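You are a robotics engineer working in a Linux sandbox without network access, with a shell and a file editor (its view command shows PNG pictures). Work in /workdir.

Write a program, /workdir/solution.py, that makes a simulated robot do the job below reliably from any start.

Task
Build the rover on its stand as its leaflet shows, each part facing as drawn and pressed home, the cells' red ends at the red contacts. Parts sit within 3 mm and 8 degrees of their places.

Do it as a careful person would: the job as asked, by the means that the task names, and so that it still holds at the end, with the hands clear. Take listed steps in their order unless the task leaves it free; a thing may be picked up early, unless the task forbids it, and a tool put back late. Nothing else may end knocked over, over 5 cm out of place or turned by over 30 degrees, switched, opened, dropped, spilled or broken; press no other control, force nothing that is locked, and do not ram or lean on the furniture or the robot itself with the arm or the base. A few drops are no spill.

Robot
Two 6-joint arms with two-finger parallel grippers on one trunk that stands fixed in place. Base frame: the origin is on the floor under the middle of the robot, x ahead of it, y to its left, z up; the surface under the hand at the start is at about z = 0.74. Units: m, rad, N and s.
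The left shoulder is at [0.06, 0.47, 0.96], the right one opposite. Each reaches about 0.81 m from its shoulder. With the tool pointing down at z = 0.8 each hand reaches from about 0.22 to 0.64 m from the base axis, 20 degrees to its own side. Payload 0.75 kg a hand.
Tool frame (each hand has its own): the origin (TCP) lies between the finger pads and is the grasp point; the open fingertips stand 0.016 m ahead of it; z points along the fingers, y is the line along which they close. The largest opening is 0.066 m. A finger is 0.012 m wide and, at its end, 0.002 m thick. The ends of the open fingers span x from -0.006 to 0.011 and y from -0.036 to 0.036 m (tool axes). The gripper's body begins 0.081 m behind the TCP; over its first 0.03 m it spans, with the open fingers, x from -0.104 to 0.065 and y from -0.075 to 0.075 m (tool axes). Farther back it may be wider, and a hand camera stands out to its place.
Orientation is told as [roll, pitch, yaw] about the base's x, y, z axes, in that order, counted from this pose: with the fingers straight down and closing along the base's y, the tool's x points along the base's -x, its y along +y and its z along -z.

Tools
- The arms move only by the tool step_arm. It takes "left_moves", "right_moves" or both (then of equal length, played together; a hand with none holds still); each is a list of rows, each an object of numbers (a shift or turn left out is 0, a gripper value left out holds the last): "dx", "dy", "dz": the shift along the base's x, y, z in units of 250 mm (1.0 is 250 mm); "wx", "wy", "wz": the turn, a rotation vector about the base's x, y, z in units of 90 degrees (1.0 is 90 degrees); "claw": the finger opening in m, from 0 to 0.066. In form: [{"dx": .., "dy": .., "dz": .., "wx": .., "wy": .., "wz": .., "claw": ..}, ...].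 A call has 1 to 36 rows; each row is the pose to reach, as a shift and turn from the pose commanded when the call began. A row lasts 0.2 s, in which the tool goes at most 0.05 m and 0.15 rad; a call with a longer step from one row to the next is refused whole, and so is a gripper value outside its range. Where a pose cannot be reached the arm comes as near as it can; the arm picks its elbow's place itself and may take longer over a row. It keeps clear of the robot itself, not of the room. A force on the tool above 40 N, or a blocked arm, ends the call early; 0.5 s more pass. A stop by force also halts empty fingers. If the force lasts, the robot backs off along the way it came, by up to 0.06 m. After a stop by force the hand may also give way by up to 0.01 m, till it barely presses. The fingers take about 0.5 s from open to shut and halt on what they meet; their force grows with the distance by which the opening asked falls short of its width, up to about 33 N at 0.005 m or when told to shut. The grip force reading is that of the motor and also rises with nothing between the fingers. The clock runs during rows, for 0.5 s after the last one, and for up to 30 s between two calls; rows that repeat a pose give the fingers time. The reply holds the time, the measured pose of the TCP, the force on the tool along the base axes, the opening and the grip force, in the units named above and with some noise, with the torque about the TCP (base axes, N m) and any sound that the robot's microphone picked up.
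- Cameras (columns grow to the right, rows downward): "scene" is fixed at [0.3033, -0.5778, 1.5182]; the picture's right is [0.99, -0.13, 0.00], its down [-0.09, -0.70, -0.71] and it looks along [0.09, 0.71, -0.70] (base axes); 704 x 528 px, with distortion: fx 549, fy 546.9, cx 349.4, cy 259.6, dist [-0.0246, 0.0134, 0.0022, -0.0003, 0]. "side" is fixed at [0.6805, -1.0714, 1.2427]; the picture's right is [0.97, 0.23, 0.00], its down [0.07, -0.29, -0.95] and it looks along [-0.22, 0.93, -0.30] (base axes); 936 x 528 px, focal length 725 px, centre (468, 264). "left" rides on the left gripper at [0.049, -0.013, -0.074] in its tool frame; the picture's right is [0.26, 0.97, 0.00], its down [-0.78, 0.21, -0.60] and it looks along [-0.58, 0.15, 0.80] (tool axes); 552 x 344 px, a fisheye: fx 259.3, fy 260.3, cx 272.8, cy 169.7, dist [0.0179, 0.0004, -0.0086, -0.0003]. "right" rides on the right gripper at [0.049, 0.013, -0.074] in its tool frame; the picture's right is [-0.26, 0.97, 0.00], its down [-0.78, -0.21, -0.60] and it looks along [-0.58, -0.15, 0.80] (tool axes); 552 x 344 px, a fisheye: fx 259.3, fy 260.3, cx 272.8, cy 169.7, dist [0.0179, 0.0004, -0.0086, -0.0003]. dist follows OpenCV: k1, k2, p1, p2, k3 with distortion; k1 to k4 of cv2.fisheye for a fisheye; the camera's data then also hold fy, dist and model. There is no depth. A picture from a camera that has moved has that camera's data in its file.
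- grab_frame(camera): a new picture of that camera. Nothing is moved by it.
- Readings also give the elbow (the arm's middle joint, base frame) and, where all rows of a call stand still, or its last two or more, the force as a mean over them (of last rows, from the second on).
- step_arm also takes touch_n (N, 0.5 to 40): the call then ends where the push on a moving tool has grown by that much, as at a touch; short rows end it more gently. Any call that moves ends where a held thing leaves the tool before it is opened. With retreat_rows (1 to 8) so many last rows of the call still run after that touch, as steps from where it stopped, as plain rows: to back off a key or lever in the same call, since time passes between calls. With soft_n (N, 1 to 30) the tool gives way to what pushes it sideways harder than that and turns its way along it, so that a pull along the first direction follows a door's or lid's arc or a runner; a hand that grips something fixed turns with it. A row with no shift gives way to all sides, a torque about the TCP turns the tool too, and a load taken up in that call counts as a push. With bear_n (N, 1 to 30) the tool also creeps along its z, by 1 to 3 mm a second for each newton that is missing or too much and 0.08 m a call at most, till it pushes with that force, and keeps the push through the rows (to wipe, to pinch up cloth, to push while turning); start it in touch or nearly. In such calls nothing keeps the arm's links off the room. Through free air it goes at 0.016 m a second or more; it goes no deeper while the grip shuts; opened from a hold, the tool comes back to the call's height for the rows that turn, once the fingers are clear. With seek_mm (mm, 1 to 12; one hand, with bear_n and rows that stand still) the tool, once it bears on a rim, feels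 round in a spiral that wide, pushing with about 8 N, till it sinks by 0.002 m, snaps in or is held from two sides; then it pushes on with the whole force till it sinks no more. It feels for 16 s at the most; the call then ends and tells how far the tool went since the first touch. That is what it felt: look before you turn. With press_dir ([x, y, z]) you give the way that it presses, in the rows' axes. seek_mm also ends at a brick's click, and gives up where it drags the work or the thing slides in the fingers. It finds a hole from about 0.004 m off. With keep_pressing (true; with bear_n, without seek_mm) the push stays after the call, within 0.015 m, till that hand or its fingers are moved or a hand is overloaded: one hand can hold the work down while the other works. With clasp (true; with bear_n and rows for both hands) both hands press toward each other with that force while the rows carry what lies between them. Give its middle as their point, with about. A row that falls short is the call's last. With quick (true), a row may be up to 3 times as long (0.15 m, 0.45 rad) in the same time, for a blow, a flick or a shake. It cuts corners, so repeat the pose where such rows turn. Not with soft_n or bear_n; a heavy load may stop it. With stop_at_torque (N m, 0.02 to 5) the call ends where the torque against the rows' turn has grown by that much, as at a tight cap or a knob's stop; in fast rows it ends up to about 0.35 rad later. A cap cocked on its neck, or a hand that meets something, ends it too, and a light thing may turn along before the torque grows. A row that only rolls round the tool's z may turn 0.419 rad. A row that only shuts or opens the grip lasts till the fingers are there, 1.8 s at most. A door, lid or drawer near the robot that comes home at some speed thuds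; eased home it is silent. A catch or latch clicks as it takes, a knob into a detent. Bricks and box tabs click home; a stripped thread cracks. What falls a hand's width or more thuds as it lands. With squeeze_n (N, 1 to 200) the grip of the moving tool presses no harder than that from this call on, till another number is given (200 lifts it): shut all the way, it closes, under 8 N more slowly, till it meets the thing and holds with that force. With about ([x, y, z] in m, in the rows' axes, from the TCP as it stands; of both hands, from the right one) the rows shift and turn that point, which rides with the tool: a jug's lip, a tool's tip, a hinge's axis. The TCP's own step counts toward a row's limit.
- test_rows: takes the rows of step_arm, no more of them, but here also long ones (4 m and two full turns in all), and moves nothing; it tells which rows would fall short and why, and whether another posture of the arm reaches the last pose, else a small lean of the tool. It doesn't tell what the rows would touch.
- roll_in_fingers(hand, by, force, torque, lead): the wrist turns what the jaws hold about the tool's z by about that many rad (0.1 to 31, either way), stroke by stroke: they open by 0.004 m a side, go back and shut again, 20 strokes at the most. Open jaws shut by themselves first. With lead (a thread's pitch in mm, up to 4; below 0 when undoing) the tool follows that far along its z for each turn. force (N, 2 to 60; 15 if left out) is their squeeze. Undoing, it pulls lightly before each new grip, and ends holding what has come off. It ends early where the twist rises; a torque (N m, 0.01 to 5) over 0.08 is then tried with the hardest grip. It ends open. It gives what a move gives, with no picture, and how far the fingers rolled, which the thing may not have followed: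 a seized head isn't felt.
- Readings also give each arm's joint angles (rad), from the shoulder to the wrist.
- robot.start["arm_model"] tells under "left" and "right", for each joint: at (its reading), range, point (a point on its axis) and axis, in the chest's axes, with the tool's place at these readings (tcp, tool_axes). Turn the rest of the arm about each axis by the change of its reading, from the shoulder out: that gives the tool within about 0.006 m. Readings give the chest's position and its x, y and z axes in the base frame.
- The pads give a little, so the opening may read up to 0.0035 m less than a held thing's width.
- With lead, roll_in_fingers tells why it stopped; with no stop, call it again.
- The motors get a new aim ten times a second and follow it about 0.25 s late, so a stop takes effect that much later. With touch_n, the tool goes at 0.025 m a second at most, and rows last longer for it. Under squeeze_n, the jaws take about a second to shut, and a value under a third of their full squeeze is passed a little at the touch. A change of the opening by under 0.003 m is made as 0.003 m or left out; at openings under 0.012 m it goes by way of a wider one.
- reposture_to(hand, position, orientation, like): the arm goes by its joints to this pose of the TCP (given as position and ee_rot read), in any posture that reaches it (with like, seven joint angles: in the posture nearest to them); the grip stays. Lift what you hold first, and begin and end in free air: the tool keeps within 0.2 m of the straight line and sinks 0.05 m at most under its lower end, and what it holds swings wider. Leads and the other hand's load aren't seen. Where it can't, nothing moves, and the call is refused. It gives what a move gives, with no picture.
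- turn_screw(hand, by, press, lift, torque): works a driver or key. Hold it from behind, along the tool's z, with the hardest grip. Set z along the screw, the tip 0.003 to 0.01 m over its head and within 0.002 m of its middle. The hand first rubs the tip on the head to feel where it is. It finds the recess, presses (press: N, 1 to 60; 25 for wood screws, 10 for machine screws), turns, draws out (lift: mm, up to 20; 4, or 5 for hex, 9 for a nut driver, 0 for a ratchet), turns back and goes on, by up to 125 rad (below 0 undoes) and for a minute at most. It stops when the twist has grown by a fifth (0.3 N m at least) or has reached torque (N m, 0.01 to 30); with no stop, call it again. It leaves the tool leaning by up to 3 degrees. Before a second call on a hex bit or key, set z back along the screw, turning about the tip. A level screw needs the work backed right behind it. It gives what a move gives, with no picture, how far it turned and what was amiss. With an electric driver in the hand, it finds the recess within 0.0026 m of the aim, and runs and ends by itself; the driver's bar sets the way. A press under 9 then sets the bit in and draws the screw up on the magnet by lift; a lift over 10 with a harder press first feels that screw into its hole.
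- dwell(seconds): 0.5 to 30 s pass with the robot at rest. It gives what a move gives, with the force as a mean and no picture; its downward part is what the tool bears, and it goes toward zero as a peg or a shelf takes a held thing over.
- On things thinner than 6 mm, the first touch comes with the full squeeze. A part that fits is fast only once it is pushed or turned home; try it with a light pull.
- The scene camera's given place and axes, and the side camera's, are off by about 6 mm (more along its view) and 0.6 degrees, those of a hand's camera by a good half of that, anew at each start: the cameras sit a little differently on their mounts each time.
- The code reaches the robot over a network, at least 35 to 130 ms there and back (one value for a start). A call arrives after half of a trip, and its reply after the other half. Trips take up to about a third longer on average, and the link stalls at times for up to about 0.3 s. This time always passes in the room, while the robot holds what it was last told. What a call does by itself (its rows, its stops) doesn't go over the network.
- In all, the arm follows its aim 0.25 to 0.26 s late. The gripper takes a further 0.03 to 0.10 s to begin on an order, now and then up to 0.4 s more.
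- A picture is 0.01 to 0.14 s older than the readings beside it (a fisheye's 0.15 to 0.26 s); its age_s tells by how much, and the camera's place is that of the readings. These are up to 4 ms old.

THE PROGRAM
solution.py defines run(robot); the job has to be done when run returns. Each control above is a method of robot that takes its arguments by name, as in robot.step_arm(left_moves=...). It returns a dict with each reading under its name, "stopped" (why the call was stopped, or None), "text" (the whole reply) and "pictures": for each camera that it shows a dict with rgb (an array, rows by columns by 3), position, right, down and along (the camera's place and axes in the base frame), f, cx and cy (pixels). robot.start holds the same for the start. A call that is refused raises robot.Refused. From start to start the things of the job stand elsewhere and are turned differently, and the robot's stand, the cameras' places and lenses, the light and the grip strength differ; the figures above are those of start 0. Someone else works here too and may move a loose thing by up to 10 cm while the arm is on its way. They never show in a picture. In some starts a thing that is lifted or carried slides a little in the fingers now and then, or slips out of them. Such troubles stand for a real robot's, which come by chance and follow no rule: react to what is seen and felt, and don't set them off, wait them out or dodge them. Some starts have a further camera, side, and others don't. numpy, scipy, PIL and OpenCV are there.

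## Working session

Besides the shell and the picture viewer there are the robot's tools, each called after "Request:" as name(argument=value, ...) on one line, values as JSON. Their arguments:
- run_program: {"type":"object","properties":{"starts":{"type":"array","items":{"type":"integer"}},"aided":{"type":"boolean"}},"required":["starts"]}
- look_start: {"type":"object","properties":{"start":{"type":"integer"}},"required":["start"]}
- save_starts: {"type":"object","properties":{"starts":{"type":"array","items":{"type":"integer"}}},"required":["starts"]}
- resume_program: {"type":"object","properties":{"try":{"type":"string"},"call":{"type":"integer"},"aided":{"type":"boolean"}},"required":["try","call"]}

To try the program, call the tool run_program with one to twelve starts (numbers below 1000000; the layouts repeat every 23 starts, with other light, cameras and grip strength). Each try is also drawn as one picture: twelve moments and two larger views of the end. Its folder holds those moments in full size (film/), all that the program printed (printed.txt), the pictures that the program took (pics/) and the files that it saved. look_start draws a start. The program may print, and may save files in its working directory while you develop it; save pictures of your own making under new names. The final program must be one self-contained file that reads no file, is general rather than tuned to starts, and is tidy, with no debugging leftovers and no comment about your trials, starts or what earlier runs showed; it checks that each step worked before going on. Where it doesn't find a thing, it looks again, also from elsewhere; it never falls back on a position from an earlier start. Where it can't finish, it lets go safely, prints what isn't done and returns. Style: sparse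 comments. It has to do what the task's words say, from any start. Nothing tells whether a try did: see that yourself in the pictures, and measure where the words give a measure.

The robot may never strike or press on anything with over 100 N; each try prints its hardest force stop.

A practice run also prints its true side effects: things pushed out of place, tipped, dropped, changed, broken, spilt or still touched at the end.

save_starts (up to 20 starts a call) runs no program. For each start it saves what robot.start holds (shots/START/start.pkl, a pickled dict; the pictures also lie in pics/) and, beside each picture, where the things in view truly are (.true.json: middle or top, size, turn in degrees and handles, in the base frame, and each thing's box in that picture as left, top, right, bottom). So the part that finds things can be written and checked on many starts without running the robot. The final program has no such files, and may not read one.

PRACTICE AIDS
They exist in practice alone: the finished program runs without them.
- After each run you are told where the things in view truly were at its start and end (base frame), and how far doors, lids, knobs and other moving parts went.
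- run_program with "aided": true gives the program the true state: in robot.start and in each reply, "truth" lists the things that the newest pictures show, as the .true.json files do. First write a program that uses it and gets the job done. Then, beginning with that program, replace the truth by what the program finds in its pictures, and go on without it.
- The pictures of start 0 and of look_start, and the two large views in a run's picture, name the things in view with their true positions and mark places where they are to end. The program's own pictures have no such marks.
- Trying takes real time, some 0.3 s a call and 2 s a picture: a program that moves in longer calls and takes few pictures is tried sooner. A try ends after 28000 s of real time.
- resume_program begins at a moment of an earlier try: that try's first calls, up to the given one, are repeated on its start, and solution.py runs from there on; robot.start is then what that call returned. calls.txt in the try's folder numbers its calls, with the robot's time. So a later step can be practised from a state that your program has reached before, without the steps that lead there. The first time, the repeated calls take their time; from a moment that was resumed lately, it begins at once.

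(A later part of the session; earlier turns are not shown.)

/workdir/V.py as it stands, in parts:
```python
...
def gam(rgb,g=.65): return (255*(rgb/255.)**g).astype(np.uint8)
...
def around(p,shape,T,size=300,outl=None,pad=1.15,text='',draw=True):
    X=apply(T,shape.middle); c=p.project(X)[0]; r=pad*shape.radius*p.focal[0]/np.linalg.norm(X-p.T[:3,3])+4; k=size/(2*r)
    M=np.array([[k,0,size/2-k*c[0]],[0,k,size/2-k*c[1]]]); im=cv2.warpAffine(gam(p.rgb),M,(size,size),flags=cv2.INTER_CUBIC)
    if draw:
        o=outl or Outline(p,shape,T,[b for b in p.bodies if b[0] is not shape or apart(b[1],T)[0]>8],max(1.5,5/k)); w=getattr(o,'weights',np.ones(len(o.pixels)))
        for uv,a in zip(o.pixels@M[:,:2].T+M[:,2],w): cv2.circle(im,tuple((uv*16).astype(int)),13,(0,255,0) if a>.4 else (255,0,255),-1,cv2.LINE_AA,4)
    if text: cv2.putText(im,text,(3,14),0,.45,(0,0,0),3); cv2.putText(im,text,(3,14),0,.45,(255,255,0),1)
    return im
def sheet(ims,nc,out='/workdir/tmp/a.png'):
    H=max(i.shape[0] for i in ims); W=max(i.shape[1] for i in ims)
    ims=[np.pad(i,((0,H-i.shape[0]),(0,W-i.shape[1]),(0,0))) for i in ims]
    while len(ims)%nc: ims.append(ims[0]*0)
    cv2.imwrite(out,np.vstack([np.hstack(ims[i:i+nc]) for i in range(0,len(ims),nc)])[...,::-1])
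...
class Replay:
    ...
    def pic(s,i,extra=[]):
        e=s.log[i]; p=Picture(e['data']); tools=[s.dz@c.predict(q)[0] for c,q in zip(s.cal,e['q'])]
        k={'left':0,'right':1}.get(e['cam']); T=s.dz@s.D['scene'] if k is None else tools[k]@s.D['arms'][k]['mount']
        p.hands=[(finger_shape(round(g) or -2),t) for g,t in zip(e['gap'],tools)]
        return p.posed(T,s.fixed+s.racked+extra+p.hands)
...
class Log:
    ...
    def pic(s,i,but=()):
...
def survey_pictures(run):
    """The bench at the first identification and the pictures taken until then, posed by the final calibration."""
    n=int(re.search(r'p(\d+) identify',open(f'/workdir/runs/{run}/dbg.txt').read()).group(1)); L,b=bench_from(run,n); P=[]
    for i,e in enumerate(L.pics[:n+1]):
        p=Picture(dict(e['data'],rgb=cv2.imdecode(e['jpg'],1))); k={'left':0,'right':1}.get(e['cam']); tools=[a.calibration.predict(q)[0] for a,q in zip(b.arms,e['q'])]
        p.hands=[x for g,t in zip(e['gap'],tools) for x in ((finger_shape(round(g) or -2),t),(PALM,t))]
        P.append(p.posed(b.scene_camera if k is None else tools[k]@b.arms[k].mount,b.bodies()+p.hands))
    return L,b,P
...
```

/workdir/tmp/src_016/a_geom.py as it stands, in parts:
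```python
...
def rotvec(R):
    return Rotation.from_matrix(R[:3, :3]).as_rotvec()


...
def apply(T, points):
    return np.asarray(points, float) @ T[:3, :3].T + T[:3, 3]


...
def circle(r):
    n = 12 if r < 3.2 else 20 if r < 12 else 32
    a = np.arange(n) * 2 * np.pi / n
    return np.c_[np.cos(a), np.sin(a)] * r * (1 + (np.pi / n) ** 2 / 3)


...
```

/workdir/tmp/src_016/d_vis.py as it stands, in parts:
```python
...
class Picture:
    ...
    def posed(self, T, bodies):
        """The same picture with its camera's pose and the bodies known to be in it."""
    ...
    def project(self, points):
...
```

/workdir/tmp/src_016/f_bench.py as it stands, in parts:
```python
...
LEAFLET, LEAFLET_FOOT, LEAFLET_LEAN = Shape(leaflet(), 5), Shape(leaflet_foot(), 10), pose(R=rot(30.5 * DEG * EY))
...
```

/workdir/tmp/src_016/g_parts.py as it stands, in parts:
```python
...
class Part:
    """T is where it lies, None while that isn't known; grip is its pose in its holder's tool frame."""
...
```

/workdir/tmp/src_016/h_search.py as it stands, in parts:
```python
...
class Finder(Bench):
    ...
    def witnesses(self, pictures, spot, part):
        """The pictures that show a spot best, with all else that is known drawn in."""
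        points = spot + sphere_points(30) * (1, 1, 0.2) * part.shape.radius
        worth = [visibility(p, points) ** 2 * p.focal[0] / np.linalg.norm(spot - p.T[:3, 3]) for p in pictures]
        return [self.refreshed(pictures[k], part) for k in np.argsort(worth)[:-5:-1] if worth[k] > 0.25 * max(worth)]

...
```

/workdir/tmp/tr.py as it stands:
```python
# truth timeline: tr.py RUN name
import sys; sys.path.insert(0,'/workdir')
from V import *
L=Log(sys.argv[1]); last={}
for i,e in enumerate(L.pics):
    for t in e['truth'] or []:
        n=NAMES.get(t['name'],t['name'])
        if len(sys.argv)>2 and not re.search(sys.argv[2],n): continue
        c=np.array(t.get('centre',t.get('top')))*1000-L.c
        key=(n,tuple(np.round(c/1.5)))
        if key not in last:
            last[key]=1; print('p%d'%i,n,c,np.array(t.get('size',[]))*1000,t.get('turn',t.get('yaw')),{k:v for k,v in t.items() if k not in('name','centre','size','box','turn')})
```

```bash
cd /workdir && for r in 017_start1 017_start7 017_start14; do sed -E 's/ +/ /g' runs/$r/dbg.txt | grep -E "X [0-9]+ B|snap" | cut -d' ' -f2,5- | sed -E 's/\] \[.*//' | cut -c1-90 | head -24; echo; done
```

```text
243 X 0 B (0, 0) touch [0.3 2.7 7.2] push 5.3 [-0.2 0.2 5.7
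246 X 0 B (0, 0) lean 0.0 [0.5 2.8 7. ] push 5.9 [0.1 0.2 6.3
247 X 0 B (0, 0) lean 0.0 [0.9 3. 6.9] push 6.3 [ 0.1 -0.2 6.7
251 X 0 B (0, 0) lean 1.5 [0.6 2.7 6.9] push 7.0 [-0.3 -1.4 7.4
255 X 0 B (0, 0) lean 2.5 [0.8 0.4 5.7] push 3.4 [-2.5 -2.2 3.8
255 ~ None heard: snap
258 X 0 B (0, 0) lean 3.5 [-0.1 -1.3 0.1] push 7.4 [4.3 4.1 7.8

227 X 0 B (0, 0) touch [1.3 0.7 5.2] push 7.5 [-2.9 -2.3 8.7
229 X 0 B (0, 0) lean 0.0 [1.1 0.5 5.2] push 6.2 [-0.9 -0.6 7.4
230 X 0 B (0, 0) lean 0.0 [1.1 0.5 5.2] push 6.0 [ 0.5 -0.5 7.2
234 X 0 B (0, 0) lean 1.5 [1. 0.1 5. ] push 5.8 [-2.5 -1.6 7. 
238 X 0 B (0, 0) lean 2.5 [ 0.7 -0.5 4.2] push 5.4 [-0.7 0.2 6.6
240 X 0 B (0, 0) eased [ 0.5 -0.6 4.1] push 1.4 [0.3 0.7 2.6
287 X 2 B (1, 0) touch [1.1 1.1 6.2] push 4.1 [-3.8 -1.9 5.2
289 X 2 B (1, 0) lean 0.0 [0.9 1. 6. ] push 9.1 [-2.2 -1.1 10.2
290 X 2 B (1, 0) lean 0.0 [0.9 0.8 5.9] push 7.8 [-1.8 -1. 8.9
294 X 2 B (1, 0) lean 1.5 [0.4 0.1 4.9] push 6.6 [ 0.7 -0.9 7.7
298 X 2 B (1, 0) lean 2.5 [ 0.4 -1.3 3.8] push 6.3 [-0.8 -0.8 7.4
300 X 2 B (1, 0) eased [ 0.6 -0.4 4. ] push 2.2 [-1.1 0.6 3.3
344 X 4 B (-1, 0) touch [-0.3 1.6 6.8] push 5.1 [-2.1 -0.6 4.2
346 X 4 B (-1, 0) lean 0.0 [-0.2 1.6 6.3] push 6.1 [-2.6 -3.5 5.2
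347 X 4 B (-1, 0) lean 0.0 [-0.1 1.5 6.3] push 7.4 [-2.9 -2.5 6.5
351 X 4 B (-1, 0) lean 1.5 [-0.2 0.3 5.4] push 8.3 [-0.1 1.1 7.4
355 X 4 B (-1, 0) lean 2.5 [-0.1 0.4 5.4] push 7.3 [-0.5 -0.6 6.4
358 X 4 B (-1, 0) lean 3.5 [-0.1 0.5 5.3] push 7.2 [-1.7 -2.4 6.3
360 X 4 B (-1, 0) eased [-0.2 0.5 5.5] push 3.6 [-1.6 1.1 2.7
400 X 6 B (0, 1) touch [0.4 2.4 7.1] push 4.6 [0.1 1.9 6.1
402 X 6 B (0, 1) lean 0.0 [0.5 2.4 7.1] push 4.7 [1.3 0.8 6.2
404 X 6 B (0, 1) lean 0.0 [0.6 2.5 7. ] push 7.8 [-1.2 -0.7 9.3
407 X 6 B (0, 1) lean 1.5 [0.2 2.2 7. ] push 4.5 [-0.5 0.7 6. 
411 X 6 B (0, 1) lean 2.5 [-0.3 2. 7.1] push 4.9 [1.7 0.3 6.4

318 X 0 B (0, 0) touch [0.4 0.6 6.9] push 3.6 [-0.1 -0.9 5. 
320 X 0 B (0, 0) lean 0.0 [0.6 0.8 5.5] push 7.2 [1. 2.5 8.6
322 X 0 B (0, 0) lean 0.0 [0.2 0.5 5.5] push 3.1 [-0.3 -0.8 4.5
325 X 0 B (0, 0) lean 1.5 [0.1 0.1 4.4] push 8.5 [ 0.5 -0.4 9.9
329 X 0 B (0, 0) lean 2.5 [-0.2 0.2 4.5] push 5.5 [-2.7 -2.2 6.9
333 X 0 B (0, 0) lean 3.5 [-0.7 -0.4 3.7] push 5.8 [1.7 3.3 7.2
335 X 0 B (0, 0) eased [-0.4 0.3 4. ] push 4.0 [-0.1 -0.5 5.4
382 X 2 B (1, 0) touch [1. 1.3 7.8] push 6.0 [-3. -1.2 6.3
384 X 2 B (1, 0) lean 0.0 [0.8 1.2 7.7] push 8.1 [ 0.1 -0.3 8.4
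386 X 2 B (1, 0) lean 0.0 [1. 1.3 7.6] push 8.8 [-2.6 0.4 9.1
390 X 2 B (1, 0) lean 1.5 [0.6 1.1 7.4] push 5.2 [-2.5 -5. 5.5
394 X 2 B (1, 0) lean 2.5 [0.7 0. 6.6] push 5.5 [0. 1.4 5.8
398 X 2 B (1, 0) lean 3.5 [0.5 0.4 6.2] push 7.3 [-0.5 -1.8 7.6
400 X 2 B (1, 0) eased [ 0.1 -0.3 6.5] push 0.6 [-2.1 -2.2 0.9
458 X 4 B (-1, 0) touch [-0.6 -0.7 5.7] push 4.3 [-1. -1.3 4.1
460 X 4 B (-1, 0) lean 0.0 [ 0.3 -0.2 5.6] push 6.3 [-0.8 0.2 6.1
462 X 4 B (-1, 0) lean 0.0 [ 0.4 -0.1 5.5] push 6.4 [-1.1 -1.6 6.2
465 X 4 B (-1, 0) lean 1.5 [ 1.1 -1.2 4.3] push 3.3 [-1. -1.9 3.1
468 X 4 B (-1, 0) eased [ 1.2 -1. 4.2] push 4.8 [1.9 2. 4.6
525 X 6 B (0, 1) touch [0.6 0.6 3.6] push 4.5 [-1.9 -2. 4.9
528 X 6 B (0, 1) eased [1.1 1.5 3.8] push 1.4 [-1.6 -2.2 1.8
581 X 8 B (0, -1) touch [0.2 0.3 4.8] push 5.4 [-7. -6. 7.4
583 X 8 B (0, -1) lean 0.0 [0. 0.2 4.9] push 4.6 [-2.5 -1.6 6.6
585 X 8 B (0, -1) lean 0.0 [0.1 0.1 4.8] push 6.3 [-2.6 -1.8 8.3
```

```bash
cd /workdir && cat V.py | head -80; grep -n "identify scanner" runs/016_start17/dbg.txt | cut -c1-150; python tmp/tr.py 016_start17 scanner | head -3; cat tmp/q3.py; cat tmp/dry.py
```

```text
import pickle,json,time,sys,glob,os,re
for _f in sorted(glob.glob('/workdir/src/*.py')): exec(compile(open(_f).read(),_f,'exec'))
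def dbg(*a): print(*a)
def dbg_match(*a): pass
dbg_step=dbg_sight=dbg_match
np.set_printoptions(precision=2,suppress=True,linewidth=170)
def start(s): return pickle.load(open(f'/workdir/shots/{s}/start.pkl','rb'))
def gam(rgb,g=.65): return (255*(rgb/255.)**g).astype(np.uint8)
def overlay(p,outlines,sc=3,box=None,g=.65):
    im=cv2.resize(gam(p.rgb,g),None,fx=sc,fy=sc,interpolation=cv2.INTER_CUBIC)
    for o in outlines:
        w=getattr(o,'weights',np.ones(len(o.pixels)))
        for (u,v),a in zip(o.pixels,w): cv2.circle(im,(int(((u+.5)*sc-.5)*16),int(((v+.5)*sc-.5)*16)),13,(0,255,0) if a>.4 else (255,0,255),-1,cv2.LINE_AA,4)
    if box is not None: im=im[max(0,int(box[1]*sc)):int(box[3]*sc),max(0,int(box[0]*sc)):int(box[2]*sc)]
    return im
def around(p,shape,T,size=300,outl=None,pad=1.15,text='',draw=True):
    X=apply(T,shape.middle); c=p.project(X)[0]; r=pad*shape.radius*p.focal[0]/np.linalg.norm(X-p.T[:3,3])+4; k=size/(2*r)
    M=np.array([[k,0,size/2-k*c[0]],[0,k,size/2-k*c[1]]]); im=cv2.warpAffine(gam(p.rgb),M,(size,size),flags=cv2.INTER_CUBIC)
    if draw:
        o=outl or Outline(p,shape,T,[b for b in p.bodies if b[0] is not shape or apart(b[1],T)[0]>8],max(1.5,5/k)); w=getattr(o,'weights',np.ones(len(o.pixels)))
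        for uv,a in zip(o.pixels@M[:,:2].T+M[:,2],w): cv2.circle(im,tuple((uv*16).astype(int)),13,(0,255,0) if a>.4 else (255,0,255),-1,cv2.LINE_AA,4)
    if text: cv2.putText(im,text,(3,14),0,.45,(0,0,0),3); cv2.putText(im,text,(3,14),0,.45,(255,255,0),1)
    return im
def sheet(ims,nc,out='/workdir/tmp/a.png'):
    H=max(i.shape[0] for i in ims); W=max(i.shape[1] for i in ims)
    ims=[np.pad(i,((0,H-i.shape[0]),(0,W-i.shape[1]),(0,0))) for i in ims]
    while len(ims)%nc: ims.append(ims[0]*0)
    cv2.imwrite(out,np.vstack([np.hstack(ims[i:i+nc]) for i in range(0,len(ims),nc)])[...,::-1])
def truth0(s):
    T={}
    for f in glob.glob(f'/workdir/shots/{s%23}/pics/000_*.true.json'):
        for t in json.load(open(f))['things']: T[(t['name'],tuple(t['centre']))]=t
    return list(T.values())
def centre(s):
    w=min([t['centre'] for t in truth0(s) if t['name']=='rover wheel'],key=lambda c:c[1])
    return np.array([w[0]*1000-93,w[1]*1000-172,740])
def ang(step): return np.array(step)*[1,1,1,57.3,57.3,57.3]
class Replay:
    def __init__(s,run):
        D=s.D=pickle.load(open(f'/workdir/runs/{run}/log.pkl','rb')); s.dz=pose((0,0,-2.4*run.startswith('010'))); s.log=D['log']; s.n=int(run.split('start')[1]); s.c=centre(s.n); s.cal=[]
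        for k,a in enumerate(D['arms']):
            c=Calibration(Chain(2*k-1,a['shoulder'],a['heading'])); S=a['sightings']; c.add(*S[0]); c.sightings=list(S[:-1]); c.add(*S[-1]); c.add(*c.sightings.pop()); s.cal.append(c)
        T=D['easel']; s.fixed=STATION+[(LEAFLET,T),(LEAFLET_FOOT,T@inv(LEAFLET_LEAN))]
        s.racked=[(CELL,pose((-115.7+40*k,159.8,4))) for k in range(2)]+[(WHEEL,pose((92.2,171+46*k,31))) for k in range(4)]
    def pic(s,i,extra=[]):
        e=s.log[i]; p=Picture(e['data']); tools=[s.dz@c.predict(q)[0] for c,q in zip(s.cal,e['q'])]
        k={'left':0,'right':1}.get(e['cam']); T=s.dz@s.D['scene'] if k is None else tools[k]@s.D['arms'][k]['mount']
        p.hands=[(finger_shape(round(g) or -2),t) for g,t in zip(e['gap'],tools)]
        return p.posed(T,s.fixed+s.racked+extra+p.hands)
CELL,WHEEL=Shape(cell()),Shape(wheel())
NAMES={'rover computer':'computer','rover heat sink':'heat sink','motor board':'motor board','rover fuse':'fuse','rover lamp':'lamp','laser scanner':'scanner','camera mast':'mast','range sensor':'range sensor','rover bumper':'bumper','rover wheel':'wheel','rover cell':'cell'}
def groups(R):
    G={}
    for i,e in enumerate(R.log):
        if isinstance(e['tag'],tuple) and e['tag'][0] in NAMES: G.setdefault((NAMES[e['tag'][0]],tuple(e['tag'][1])),[]).append(i)
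    return G
class FakeRobot:
    def __init__(s,n): s.start=start(n)
def offline(run, cls=None):
    """A bench with a replay's calibration and parts found from its pictures."""
    R=Replay(run); R.racked=[]
    b=(cls or Finder)(FakeRobot(R.n),[Part(x.name) for x in SEATS]); b.easel=R.fixed[3:]; b.margin=20
    for a,c,d in zip(b.arms,R.cal,R.D['arms']):
        a.chain=c.chain; a.calibration=c; a.mount=d['mount']
        T=a.motors.forward(a.home); b.link.reply[a.name+'_position']=T[:3,3]/1000; b.link.reply[a.name+'_ee_rot']=Rotation.from_matrix(T[:3,:3]@TOOL_DOWN).as_euler('xyz')
    f=f'/workdir/tmp/found_{run}.pkl'
    if not os.path.exists(f):
        C=Chart([R.pic(i) for i in range(17)])
        for p in b.lost(): b.identify(p,C)
        pickle.dump([p.T for p in b.parts],open(f,'wb'))
    for p,T in zip(b.parts,pickle.load(open(f,'rb'))):
        p.T=T.copy()
        if p.name not in RACKED: p.T[2,3]-=min(p.kind.lowest(p.T),0) if p.kind.lowest(p.T)<0 else p.kind.lowest(p.T)*(p.kind.lowest(p.T)<3)
    return b
class Log:
    def __init__(s,run):
        D=s.D=pickle.load(open(f'/workdir/runs/{run}/log.pkl','rb')); s.n=int(run.split('start')[1]); s.c=centre(s.n); s.calls,s.pics,s.matches=D['calls'],D['pics'],D['matches']
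    def pic(s,i,but=()):
        e=s.pics[i]; p=Picture(dict(e['data'],rgb=cv2.imdecode(e['jpg'],1))); k={'left':0,'right':1}.get(e['cam'])
        p.hands=[(finger_shape(round(g) or -2),t) for g,t in zip(e['gap'],e['tool'])]
10:  74 c40 p17 identify scanner [340. -24.   5.] [1. 1.] 2
p0 scanner [  82. -168.   22.] [42. 42. 36.] -22.0 {'yaw': -22.0, 'tilt': 0, 'foot_top_z': [0.744, 0.78]}
exec(open('/workdir/V.py').read())
np.set_printoptions(precision=2)
def dbg(*a): pass
for run in sys.argv[1:]:
    L,b,P=survey_pictures(run); C=Chart(P,b.easel); out=[]
    for p in b.lost():
        s=b.identify(p,C)
        if p.name not in RACKED: out.append('%s %.2f %s'%(p.name[:6],s,'none' if p.T is None else '%.0f'%length(true_middles(L,p.name)-p.middle).min()))
    print(run,' | '.join(out))
exec(open('/workdir/V.py').read())
np.set_printoptions(precision=1)
QUIET=('  feel','  press','  eased','grip','watch','closed','peck','slid','after','steady')
B=None
def dbg(*a):
    if not str(a[0]).startswith(QUIET): print('%4.0f'%(B.link.reply['t'] if B else 0),*a)
def dbg_after(*a): pass
class Kin:
    """Rows are followed exactly; the world is an oracle."""
    def __init__(s,b): s.b=b; s.cmd={a.name:a.motors.forward(a.aim) for a in b.arms}; s.r=dict(b.link.reply); s.r['t']=0; s.snap=False; s.want=None
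    def step_arm(s,**k):
        r=s.r=dict(s.r); r['stopped']=None; r['text']='heard: snap'*s.snap; s.snap=False
        for a in s.b.arms:
            h=a.name
            if h+'_moves' in k:
                rows=k[h+'_moves']; assert len(rows)<=36; T0=P=s.cmd[h]; r['t']+=.6+.2*len(rows)
                for w in rows:
                    T=nudged(T0,row_step(w)); d=apart(P,T); assert d[0]<50 and d[1]<.15,d; P=T
                s.cmd[h]=T; qa=a.motors.solve(T)[0]; q=a.q; goal=qa+a.sag(qa+a.sag(qa)); pl=.8*a.play(goal); q=np.clip(q,goal-pl,goal+pl); T=a.motors.forward(q)
                if (qa>JOINT_RANGE[:,1]).any() or (qa<JOINT_RANGE[:,0]).any(): print('LIMIT',h,qa)
                r[h+'_position']=T[:3,3]/1000; r[h+'_ee_rot']=Rotation.from_matrix(T[:3,:3]@TOOL_DOWN).as_euler('xyz'); r[h+'_ft_force']=np.zeros(3)
                if 'claw' in rows[-1]: r[h+'_finger_gap']=rows[-1]['claw'] or (s.want or 0)/1000
        return r
class Seen: sighted=True
class Dry(Builder):
    def look(s,arm,*but): s.jolted=False; return Seen
    def examine(s,part): pass
    @staticmethod
    def match(part,T,*a): return T,1.0
    def close_on(s,arm,part,seen,G,width,skew=(0,0)):
        s.link.robot.want=width-.8; g=Builder.close_on(arm,part,seen,G,width,skew); s.link.robot.want=None; return g
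    def press(s,arm,*a): s.link.robot.snap=True; arm.grip(None)
def bench_at(run,i=18):
    L,b=bench_from(run,i,Dry)
    for a in b.arms: b.link.reply[a.name+'_ft_force']=a.idle=np.zeros(3)
    b.link.robot=Kin(b); b.link.reply=b.link.robot.r; return b
if __name__=='__main__':
    B=bench_at(sys.argv[1],int(sys.argv[2]) if len(sys.argv)>2 else 18); t=time.time()
    for seat in SEATS:
        if not any(p.seat is seat for p in B.parts):
            try: B.fill(seat)
            except Trouble as e: print('GAVE UP',e); B.finish()
    print('cpu',time.time()-t,'t',B.link.reply['t'])
```

```bash
cd /workdir && sed -n 80,110p V.py; cat > tmp/q9.py <<'E'
exec(open('/workdir/V.py').read())
ims=[]
L,b,P=survey_pictures('016_start17'); print([ (T[:3,3],rotvec(T)*57.3) for _,T in b.easel])
T=[T for n,T,*_ in L.pics[19]['parts'] if n=='scanner'][0]; part=Part('scanner'); part.T=T
for p in b.witnesses(P,part.middle,part): ims.append(around(p,part.shape,T,380,pad=5))
for run in ('016_start17','016_start1','016_start9','016_start12','014_start6','014_start0'):
    L=Log(run); p=L.pic(0 if 0 else 17); im=gam(p.rgb)
    for y,c in ((-393,(0,255,0)),(-500,(255,0,0)),(-560,(255,255,0))):
        uv=p.project(np.array([(x,y,0) for x in range(-220,500,10)]))
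        for u in uv: cv2.circle(im,tuple(u.astype(int)),1,c,-1)
    ims.append(cv2.resize(im,(506,380)))
sheet(ims,3)
E
OMP_NUM_THREADS=1 python tmp/q9.py
```

```text
        p.hands=[(finger_shape(round(g) or -2),t) for g,t in zip(e['gap'],e['tool'])]
        bodies=[(CHASSIS,e.get('rover',pose()))]+STATION[1:]+list(zip((LEAFLET,LEAFLET_FOOT),e['easel']))+p.hands
        for n,T,h,grip,seated in e['parts']:
            if n in but and not seated: continue
            if h: bodies.append((KINDS[n].shape,e['tool'][h=='right']@grip))
            elif T is not None: bodies.append((KINDS[n].shape,T))
        return p.posed(e['scene'] if k is None else e['tool'][k]@e['mount'][k],bodies)
def motors(side): return Chain(side,(60,-470*side,960))
def reply_pose(r,h): return pose(np.array(r[h+'_position'])*1000,Rotation.from_euler('xyz',r[h+'_ee_rot']).as_matrix()@TOOL_DOWN)
ROW=np.array([250,250,250,np.pi/2,np.pi/2,np.pi/2])
def row_step(w): return np.array([w.get(a,0) for a in ('dx','dy','dz','wx','wy','wz')])*ROW
def bench_from(run, i, cls=None):
    """The bench as it was believed to be at picture i of a run."""
    L=Log(run); e=L.pics[i]
    b=(cls or Builder)(FakeRobot(L.n%23),[Part(x.name) for x in SEATS]); b.margin=20; b.easel=list(zip((LEAFLET,LEAFLET_FOOT),e['easel'])); b.rover=e['rover']; b.scene_camera=e['scene']
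    for k,(a,d) in enumerate(zip(b.arms,L.D['arms'])):
        a.chain=Chain(2*k-1,d['shoulder'],d['heading']); c=a.calibration=Calibration(a.chain); S=d['sightings']; c.add(*S[0]); c.sightings=list(S[:-1]); c.add(*S[-1]); c.add(*c.sightings.pop()); a.mount=d['mount']
        T=a.motors.forward(e['q'][k]); b.link.reply[a.name+'_position']=T[:3,3]/1000; b.link.reply[a.name+'_ee_rot']=Rotation.from_matrix(T[:3,:3]@TOOL_DOWN).as_euler('xyz'); b.link.reply[a.name+'_finger_gap']=e['gap'][k]/1000
        a.aim=a.q-a.sag(a.q)
    a=b.arms[0]; R=rot(-a.chain.heading*EZ); origin=pose(a.motors.shoulder-R@a.chain.shoulder,R)
    b.walls.append((Shape([box("blind", (PEDESTAL[0] - 300, 0), (300, 620), (600, PEDESTAL[1]))], 100), inv(origin)))
    for p,s,(n,T,h,grip,seated) in zip(b.parts,SEATS,e['parts']):
        p.T,p.grip,p.seat=T,grip,s if seated else None
        if h: p.holder=b.arms[h=='right']; p.holder.load=p; p.width=p.holder.gap+1; p.likeness=1
    return L,b
def survey_pictures(run):
    """The bench at the first identification and the pictures taken until then, posed by the final calibration."""
    n=int(re.search(r'p(\d+) identify',open(f'/workdir/runs/{run}/dbg.txt').read()).group(1)); L,b=bench_from(run,n); P=[]
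    for i,e in enumerate(L.pics[:n+1]):
        p=Picture(dict(e['data'],rgb=cv2.imdecode(e['jpg'],1))); k={'left':0,'right':1}.get(e['cam']); tools=[a.calibration.predict(q)[0] for a,q in zip(b.arms,e['q'])]
        p.hands=[x for g,t in zip(e['gap'],tools) for x in ((finger_shape(round(g) or -2),t),(PALM,t))]
[(array([196.98, 211.64,   0.  ]), array([-1.84, 30.46,  6.74])), (array([196.98, 211.64,   0.  ]), array([ 0. , -0. ,  6.9]))]
```

View /workdir/tmp/a.png

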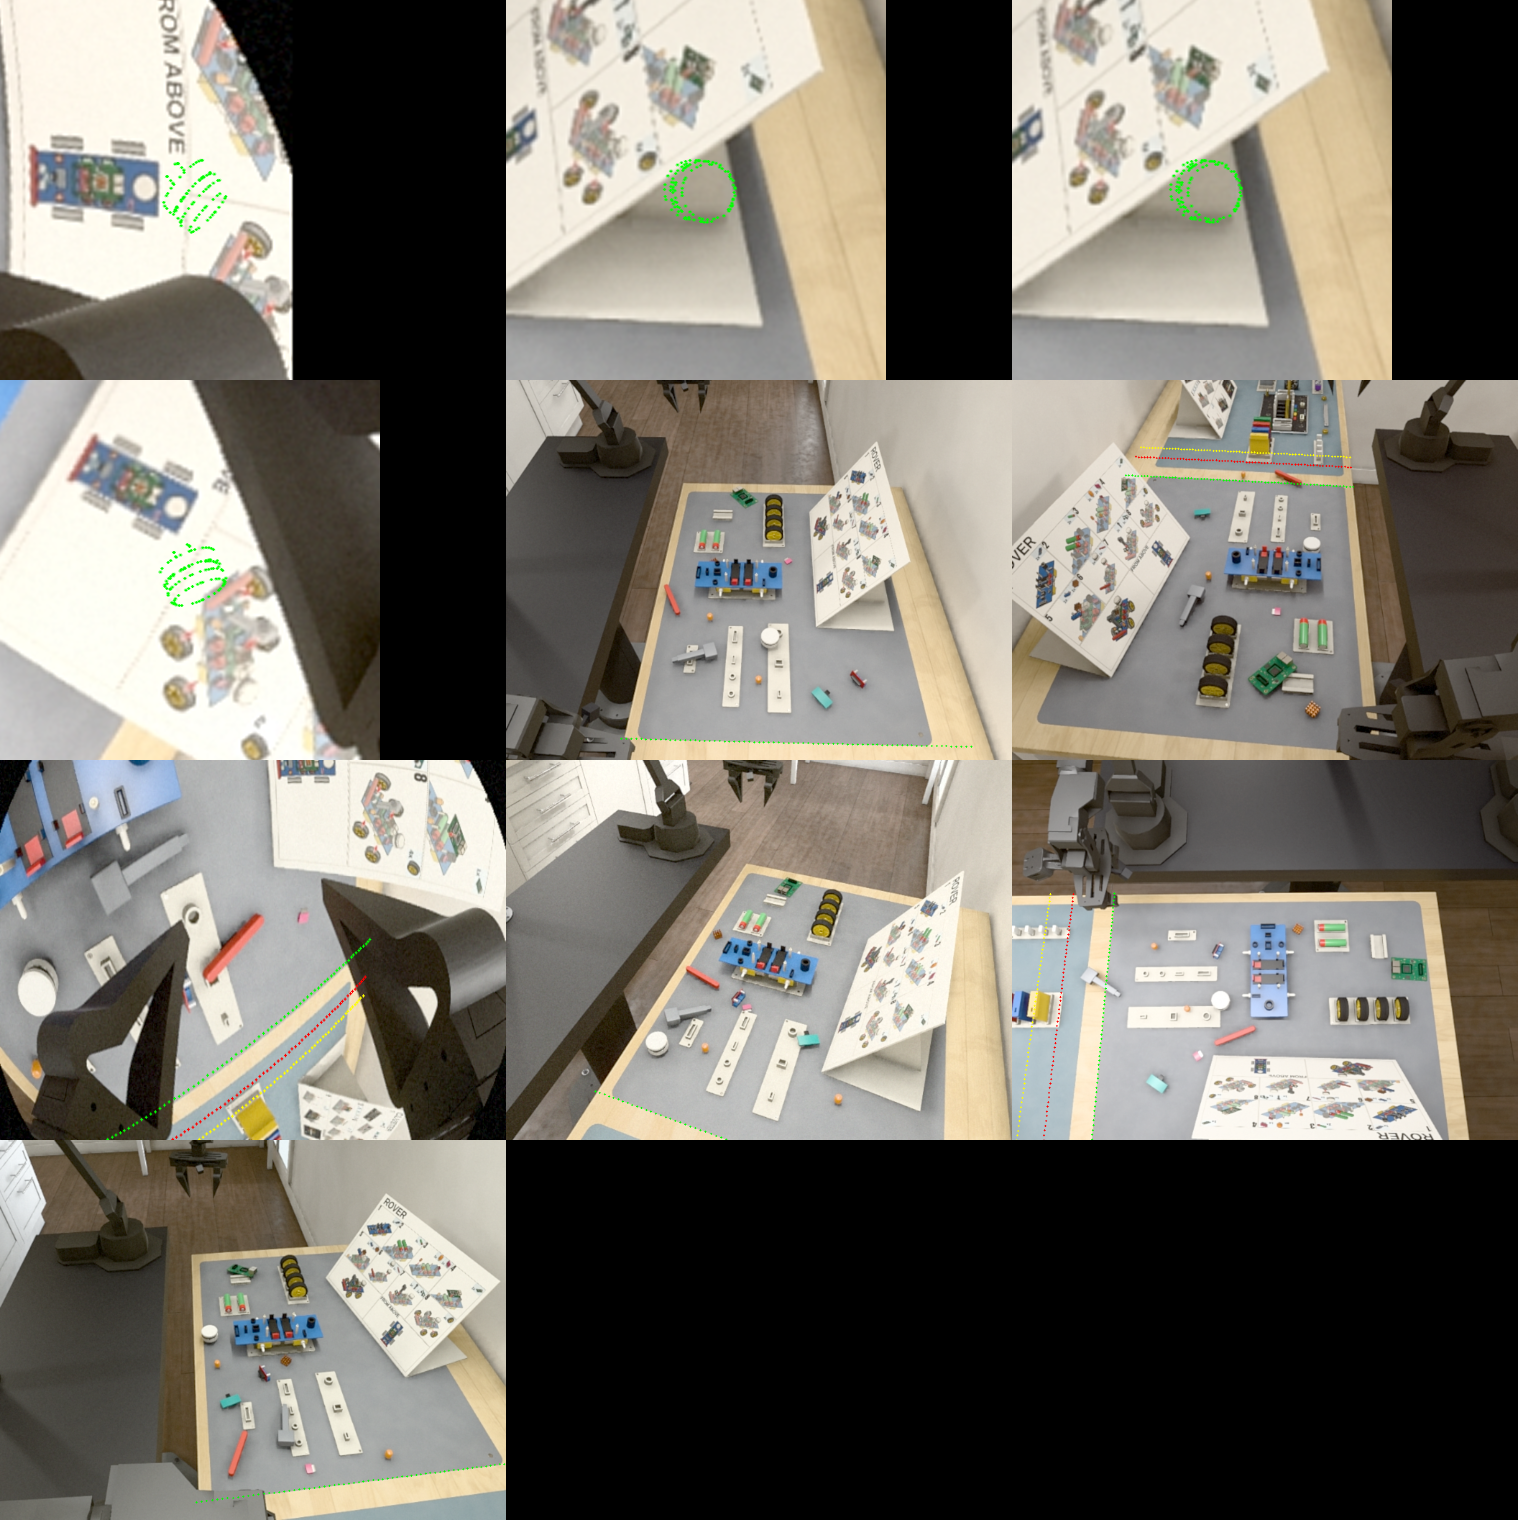

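```bash
cd /workdir && cat > tmp/q10.py <<'E'
exec(open('/workdir/V.py').read())
ims=[]
for run in sorted(os.path.basename(os.path.dirname(f)) for f in glob.glob('runs/01[467]_*/log.pkl')):
    L=Log(run); p=L.pic(0); im=gam(p.rgb).copy(); e=L.pics[20]; p=p.posed(e['scene'],[]); T=e['easel'][0]
    for S,A in zip((LEAFLET,LEAFLET_FOOT),e['easel']):
        for u in p.project(apply(A,S.points)): cv2.circle(im,tuple(u.astype(int)),2,(255,0,0),-1)
    im=cv2.resize(im,(308,231),interpolation=cv2.INTER_AREA); cv2.putText(im,run+' %.0f %.0f %.0f'%(T[0,3],T[1,3],rotvec(e['easel'][1])[2]*57.3),(3,14),0,.45,(0,0,255),1); ims.append(im)
sheet(ims,5)
E
OMP_NUM_THREADS=1 python tmp/q10.py
```

```text
Traceback (most recent call last):
  File "/workdir/tmp/q10.py", line 4, in <module>
    L=Log(run); p=L.pic(0); im=gam(p.rgb).copy(); e=L.pics[20]; p=p.posed(e['scene'],[]); T=e['easel'][0]
                  ~~~~~^^^
  File "<string>", line 86, in pic
  File "/workdir/src/d_vis.py", line 27, in posed
    other.balance()
    ~~~~~~~~~~~~~^^
  File "/workdir/src/d_vis.py", line 33, in balance
    points = points[self.inside(self.project(points), 10)]
                                ~~~~~~~~~~~~^^^^^^^^
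  File "/workdir/src/d_vis.py", line 76, in project
    x, y, z = ((np.atleast_2d(points) - self.T[:3, 3]) @ self.T[:3, :3]).T
                                        ~~~~~~^^^^^^^
TypeError: 'NoneType' object is not subscriptable
```

View /workdir/tmp/a.png

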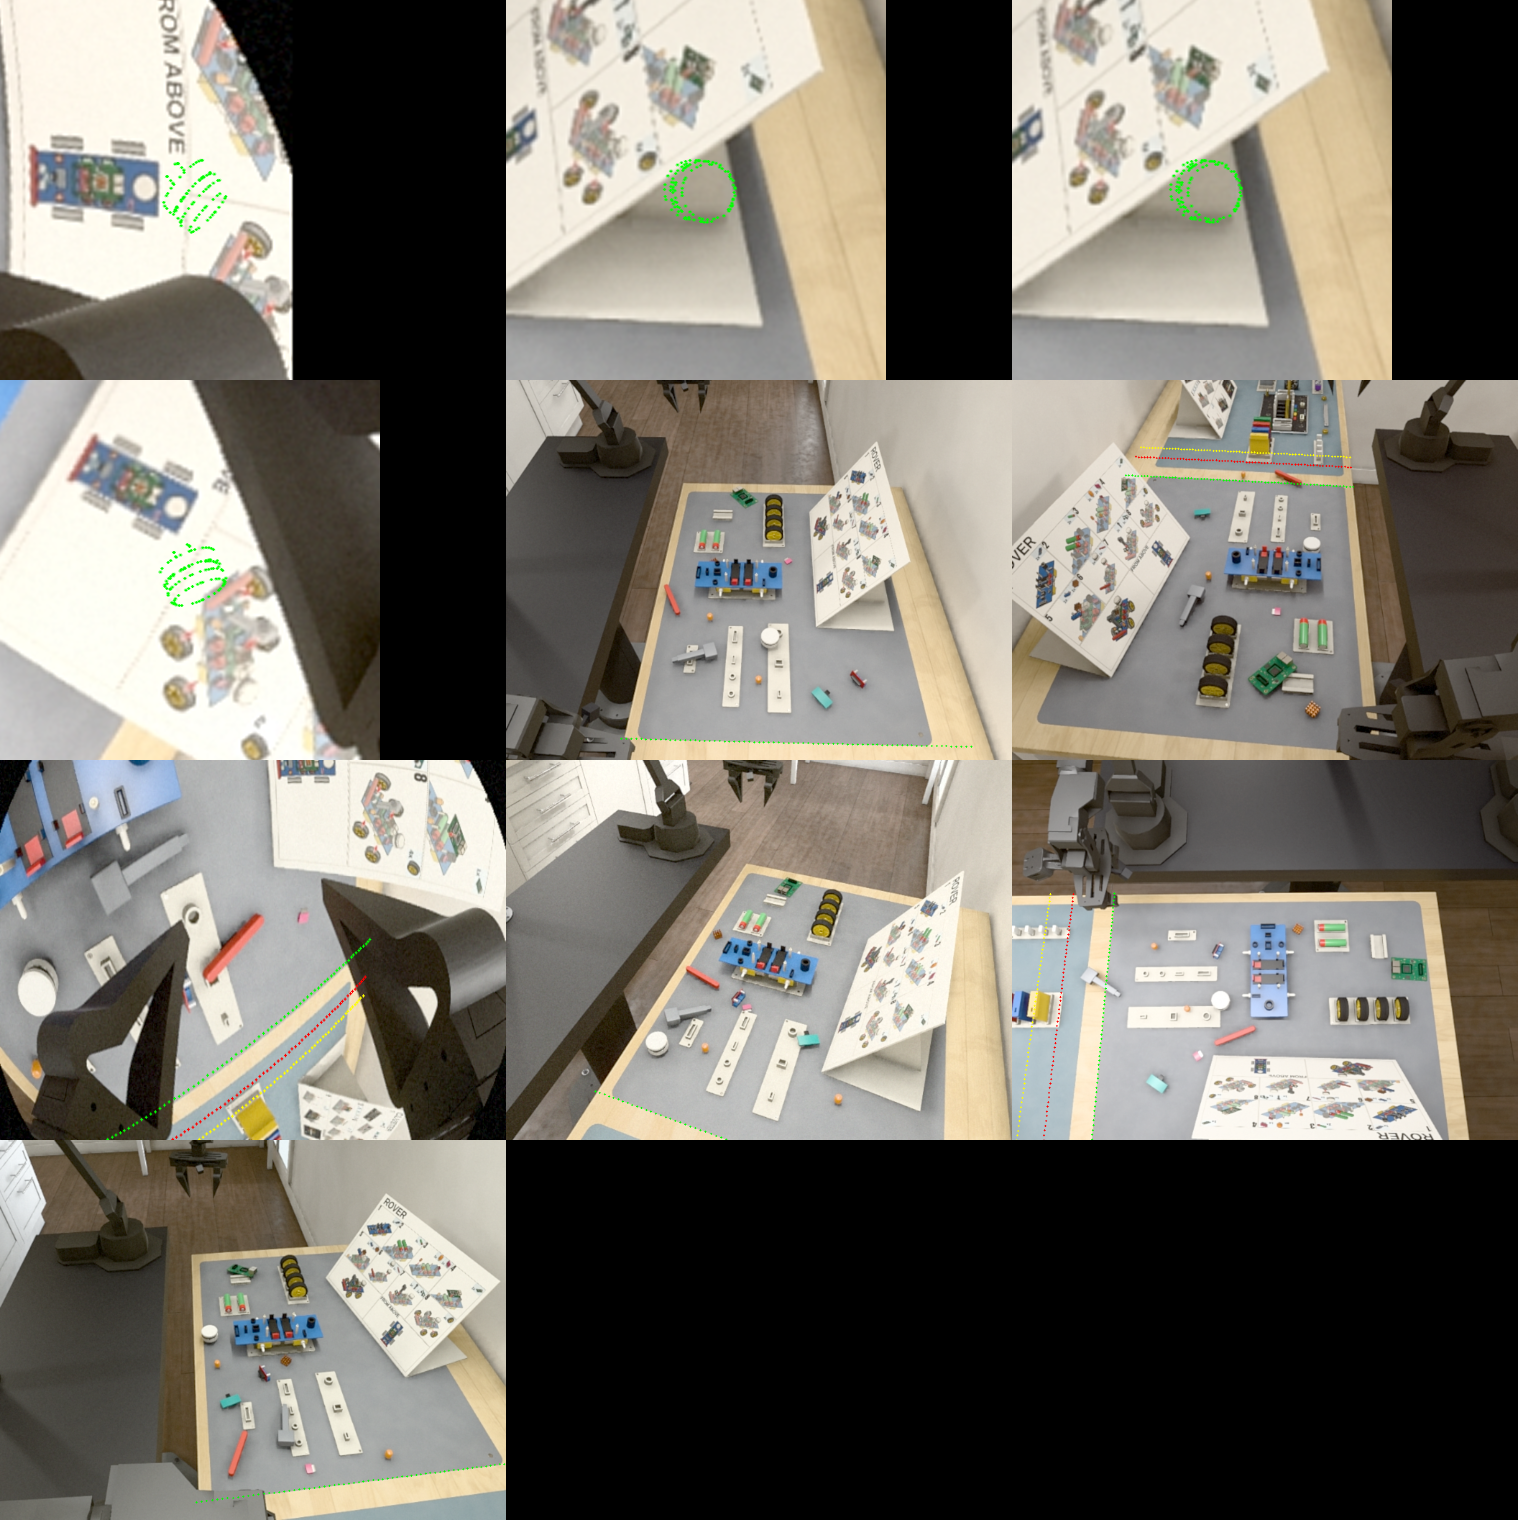

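```bash
cd /workdir && sed -i 's/p=L.pic(0); im/e=L.pics[0]; p=Picture(dict(e["data"],rgb=cv2.imdecode(e["jpg"],1))); im/' tmp/q10.py && OMP_NUM_THREADS=1 python tmp/q10.py && echo ok
```

```text
Traceback (most recent call last):
  File "/workdir/tmp/q10.py", line 4, in <module>
    L=Log(run); e=L.pics[0]; p=Picture(dict(e["data"],rgb=cv2.imdecode(e["jpg"],1))); im=gam(p.rgb).copy(); e=L.pics[20]; p=p.posed(e['scene'],[]); T=e['easel'][0]
                                                                                                              ~~~~~~^^^^
IndexError: list index out of range
```

```bash
cd /workdir && sed -i 's/e=L.pics\[20\]/e=L.pics[:21][-1]/' tmp/q10.py && OMP_NUM_THREADS=1 python tmp/q10.py && echo ok
```

```text
Traceback (most recent call last):
  File "/workdir/tmp/q10.py", line 4, in <module>
    L=Log(run); e=L.pics[0]; p=Picture(dict(e["data"],rgb=cv2.imdecode(e["jpg"],1))); im=gam(p.rgb).copy(); e=L.pics[:21][-1]; p=p.posed(e['scene'],[]); T=e['easel'][0]
                                                                                                                                 ~~~~~~~^^^^^^^^^^^^^^^
  File "/workdir/src/d_vis.py", line 27, in posed
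    other.balance()
    ~~~~~~~~~~~~~^^
  File "/workdir/src/d_vis.py", line 33, in balance
    points = points[self.inside(self.project(points), 10)]
                                ~~~~~~~~~~~~^^^^^^^^
  File "/workdir/src/d_vis.py", line 76, in project
    x, y, z = ((np.atleast_2d(points) - self.T[:3, 3]) @ self.T[:3, :3]).T
                                        ~~~~~~^^^^^^^
TypeError: 'NoneType' object is not subscriptable
```

View /workdir/tmp/a.png

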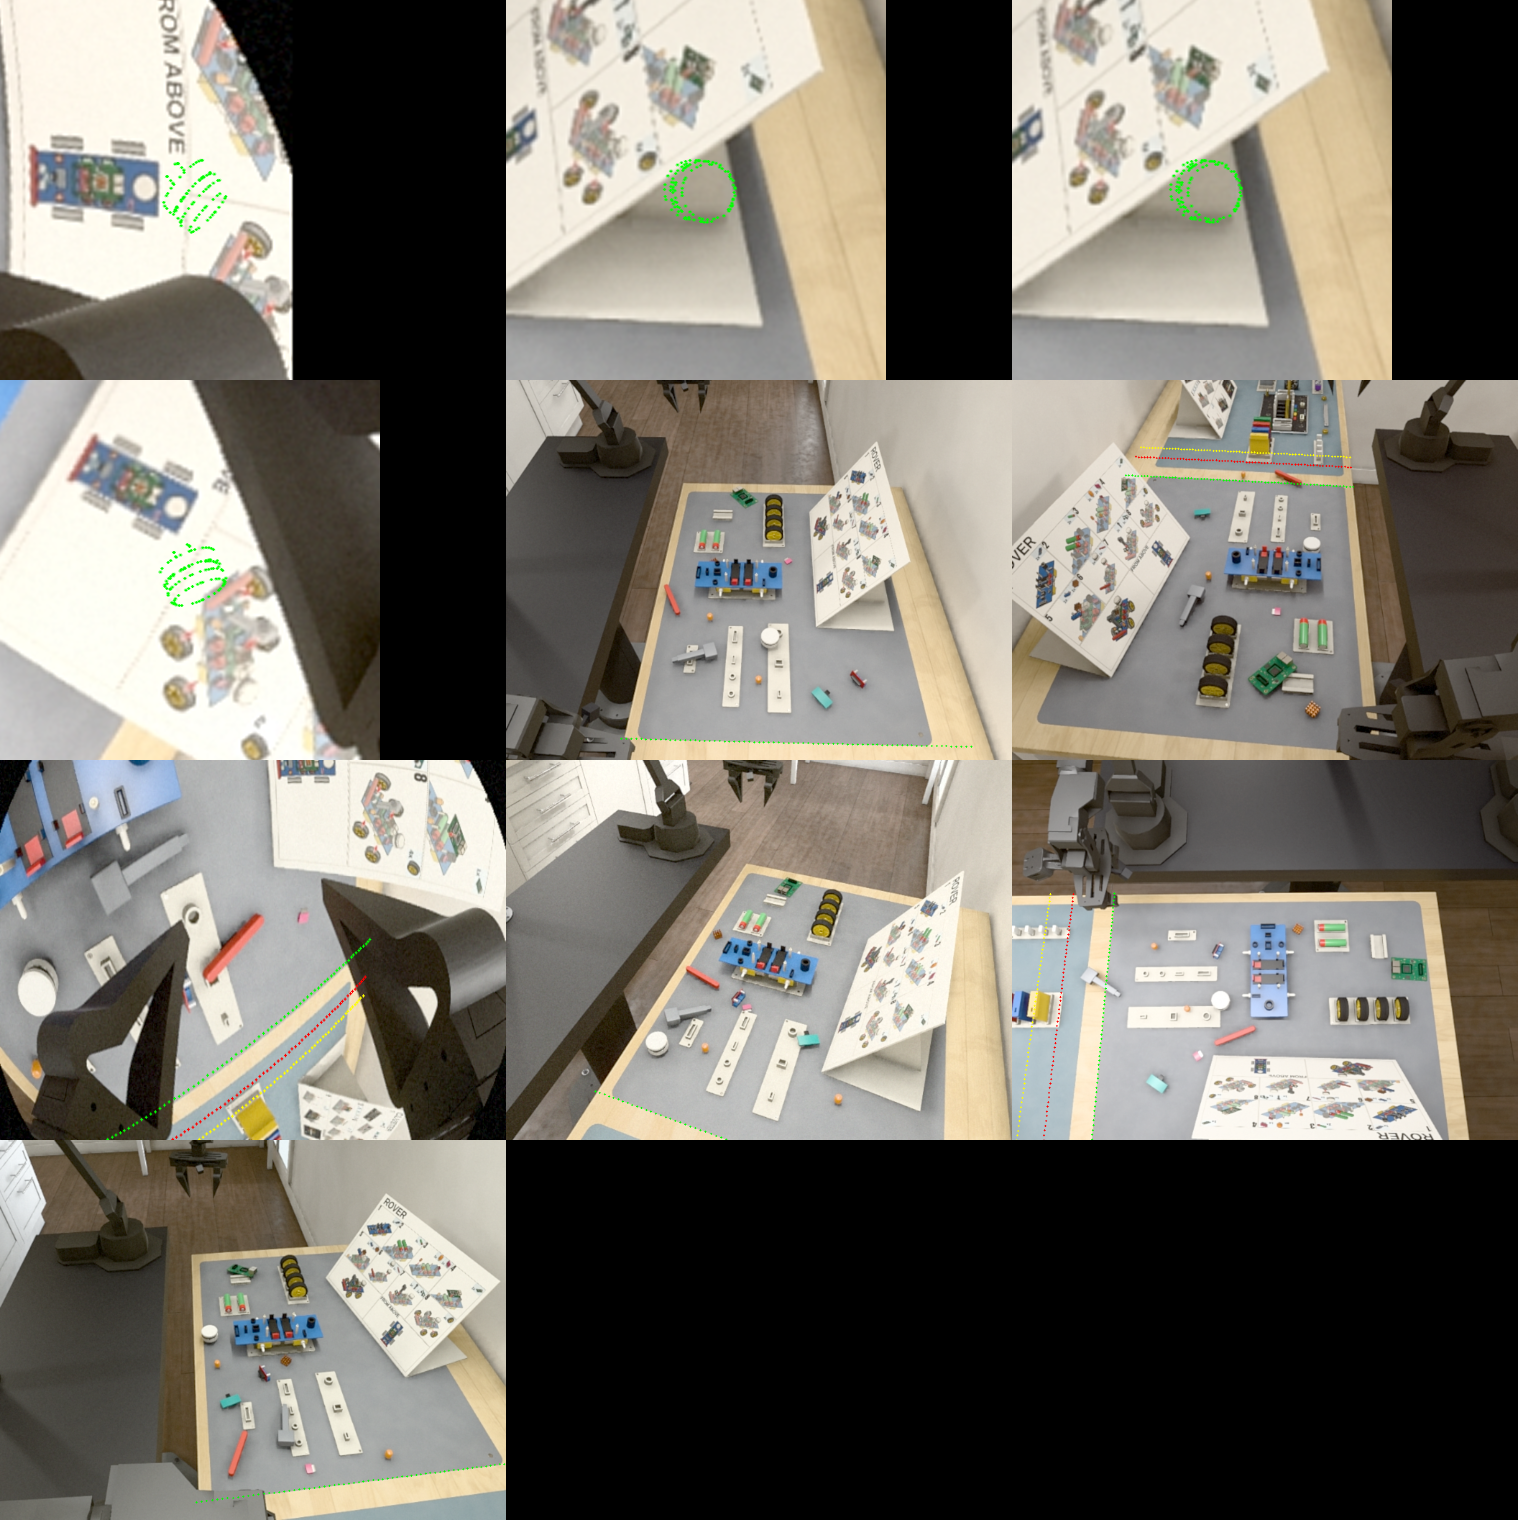

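```bash
cd /workdir && sed -i 's/^    L=Log(run); e=L.pics\[0\]/    L=Log(run)\n    if L.pics[-1]["scene"] is None: print("no scene",run); continue\n    e=L.pics[0]/' tmp/q10.py && OMP_NUM_THREADS=1 python tmp/q10.py && echo ok
```

```text
no scene 014_start9
ok
```

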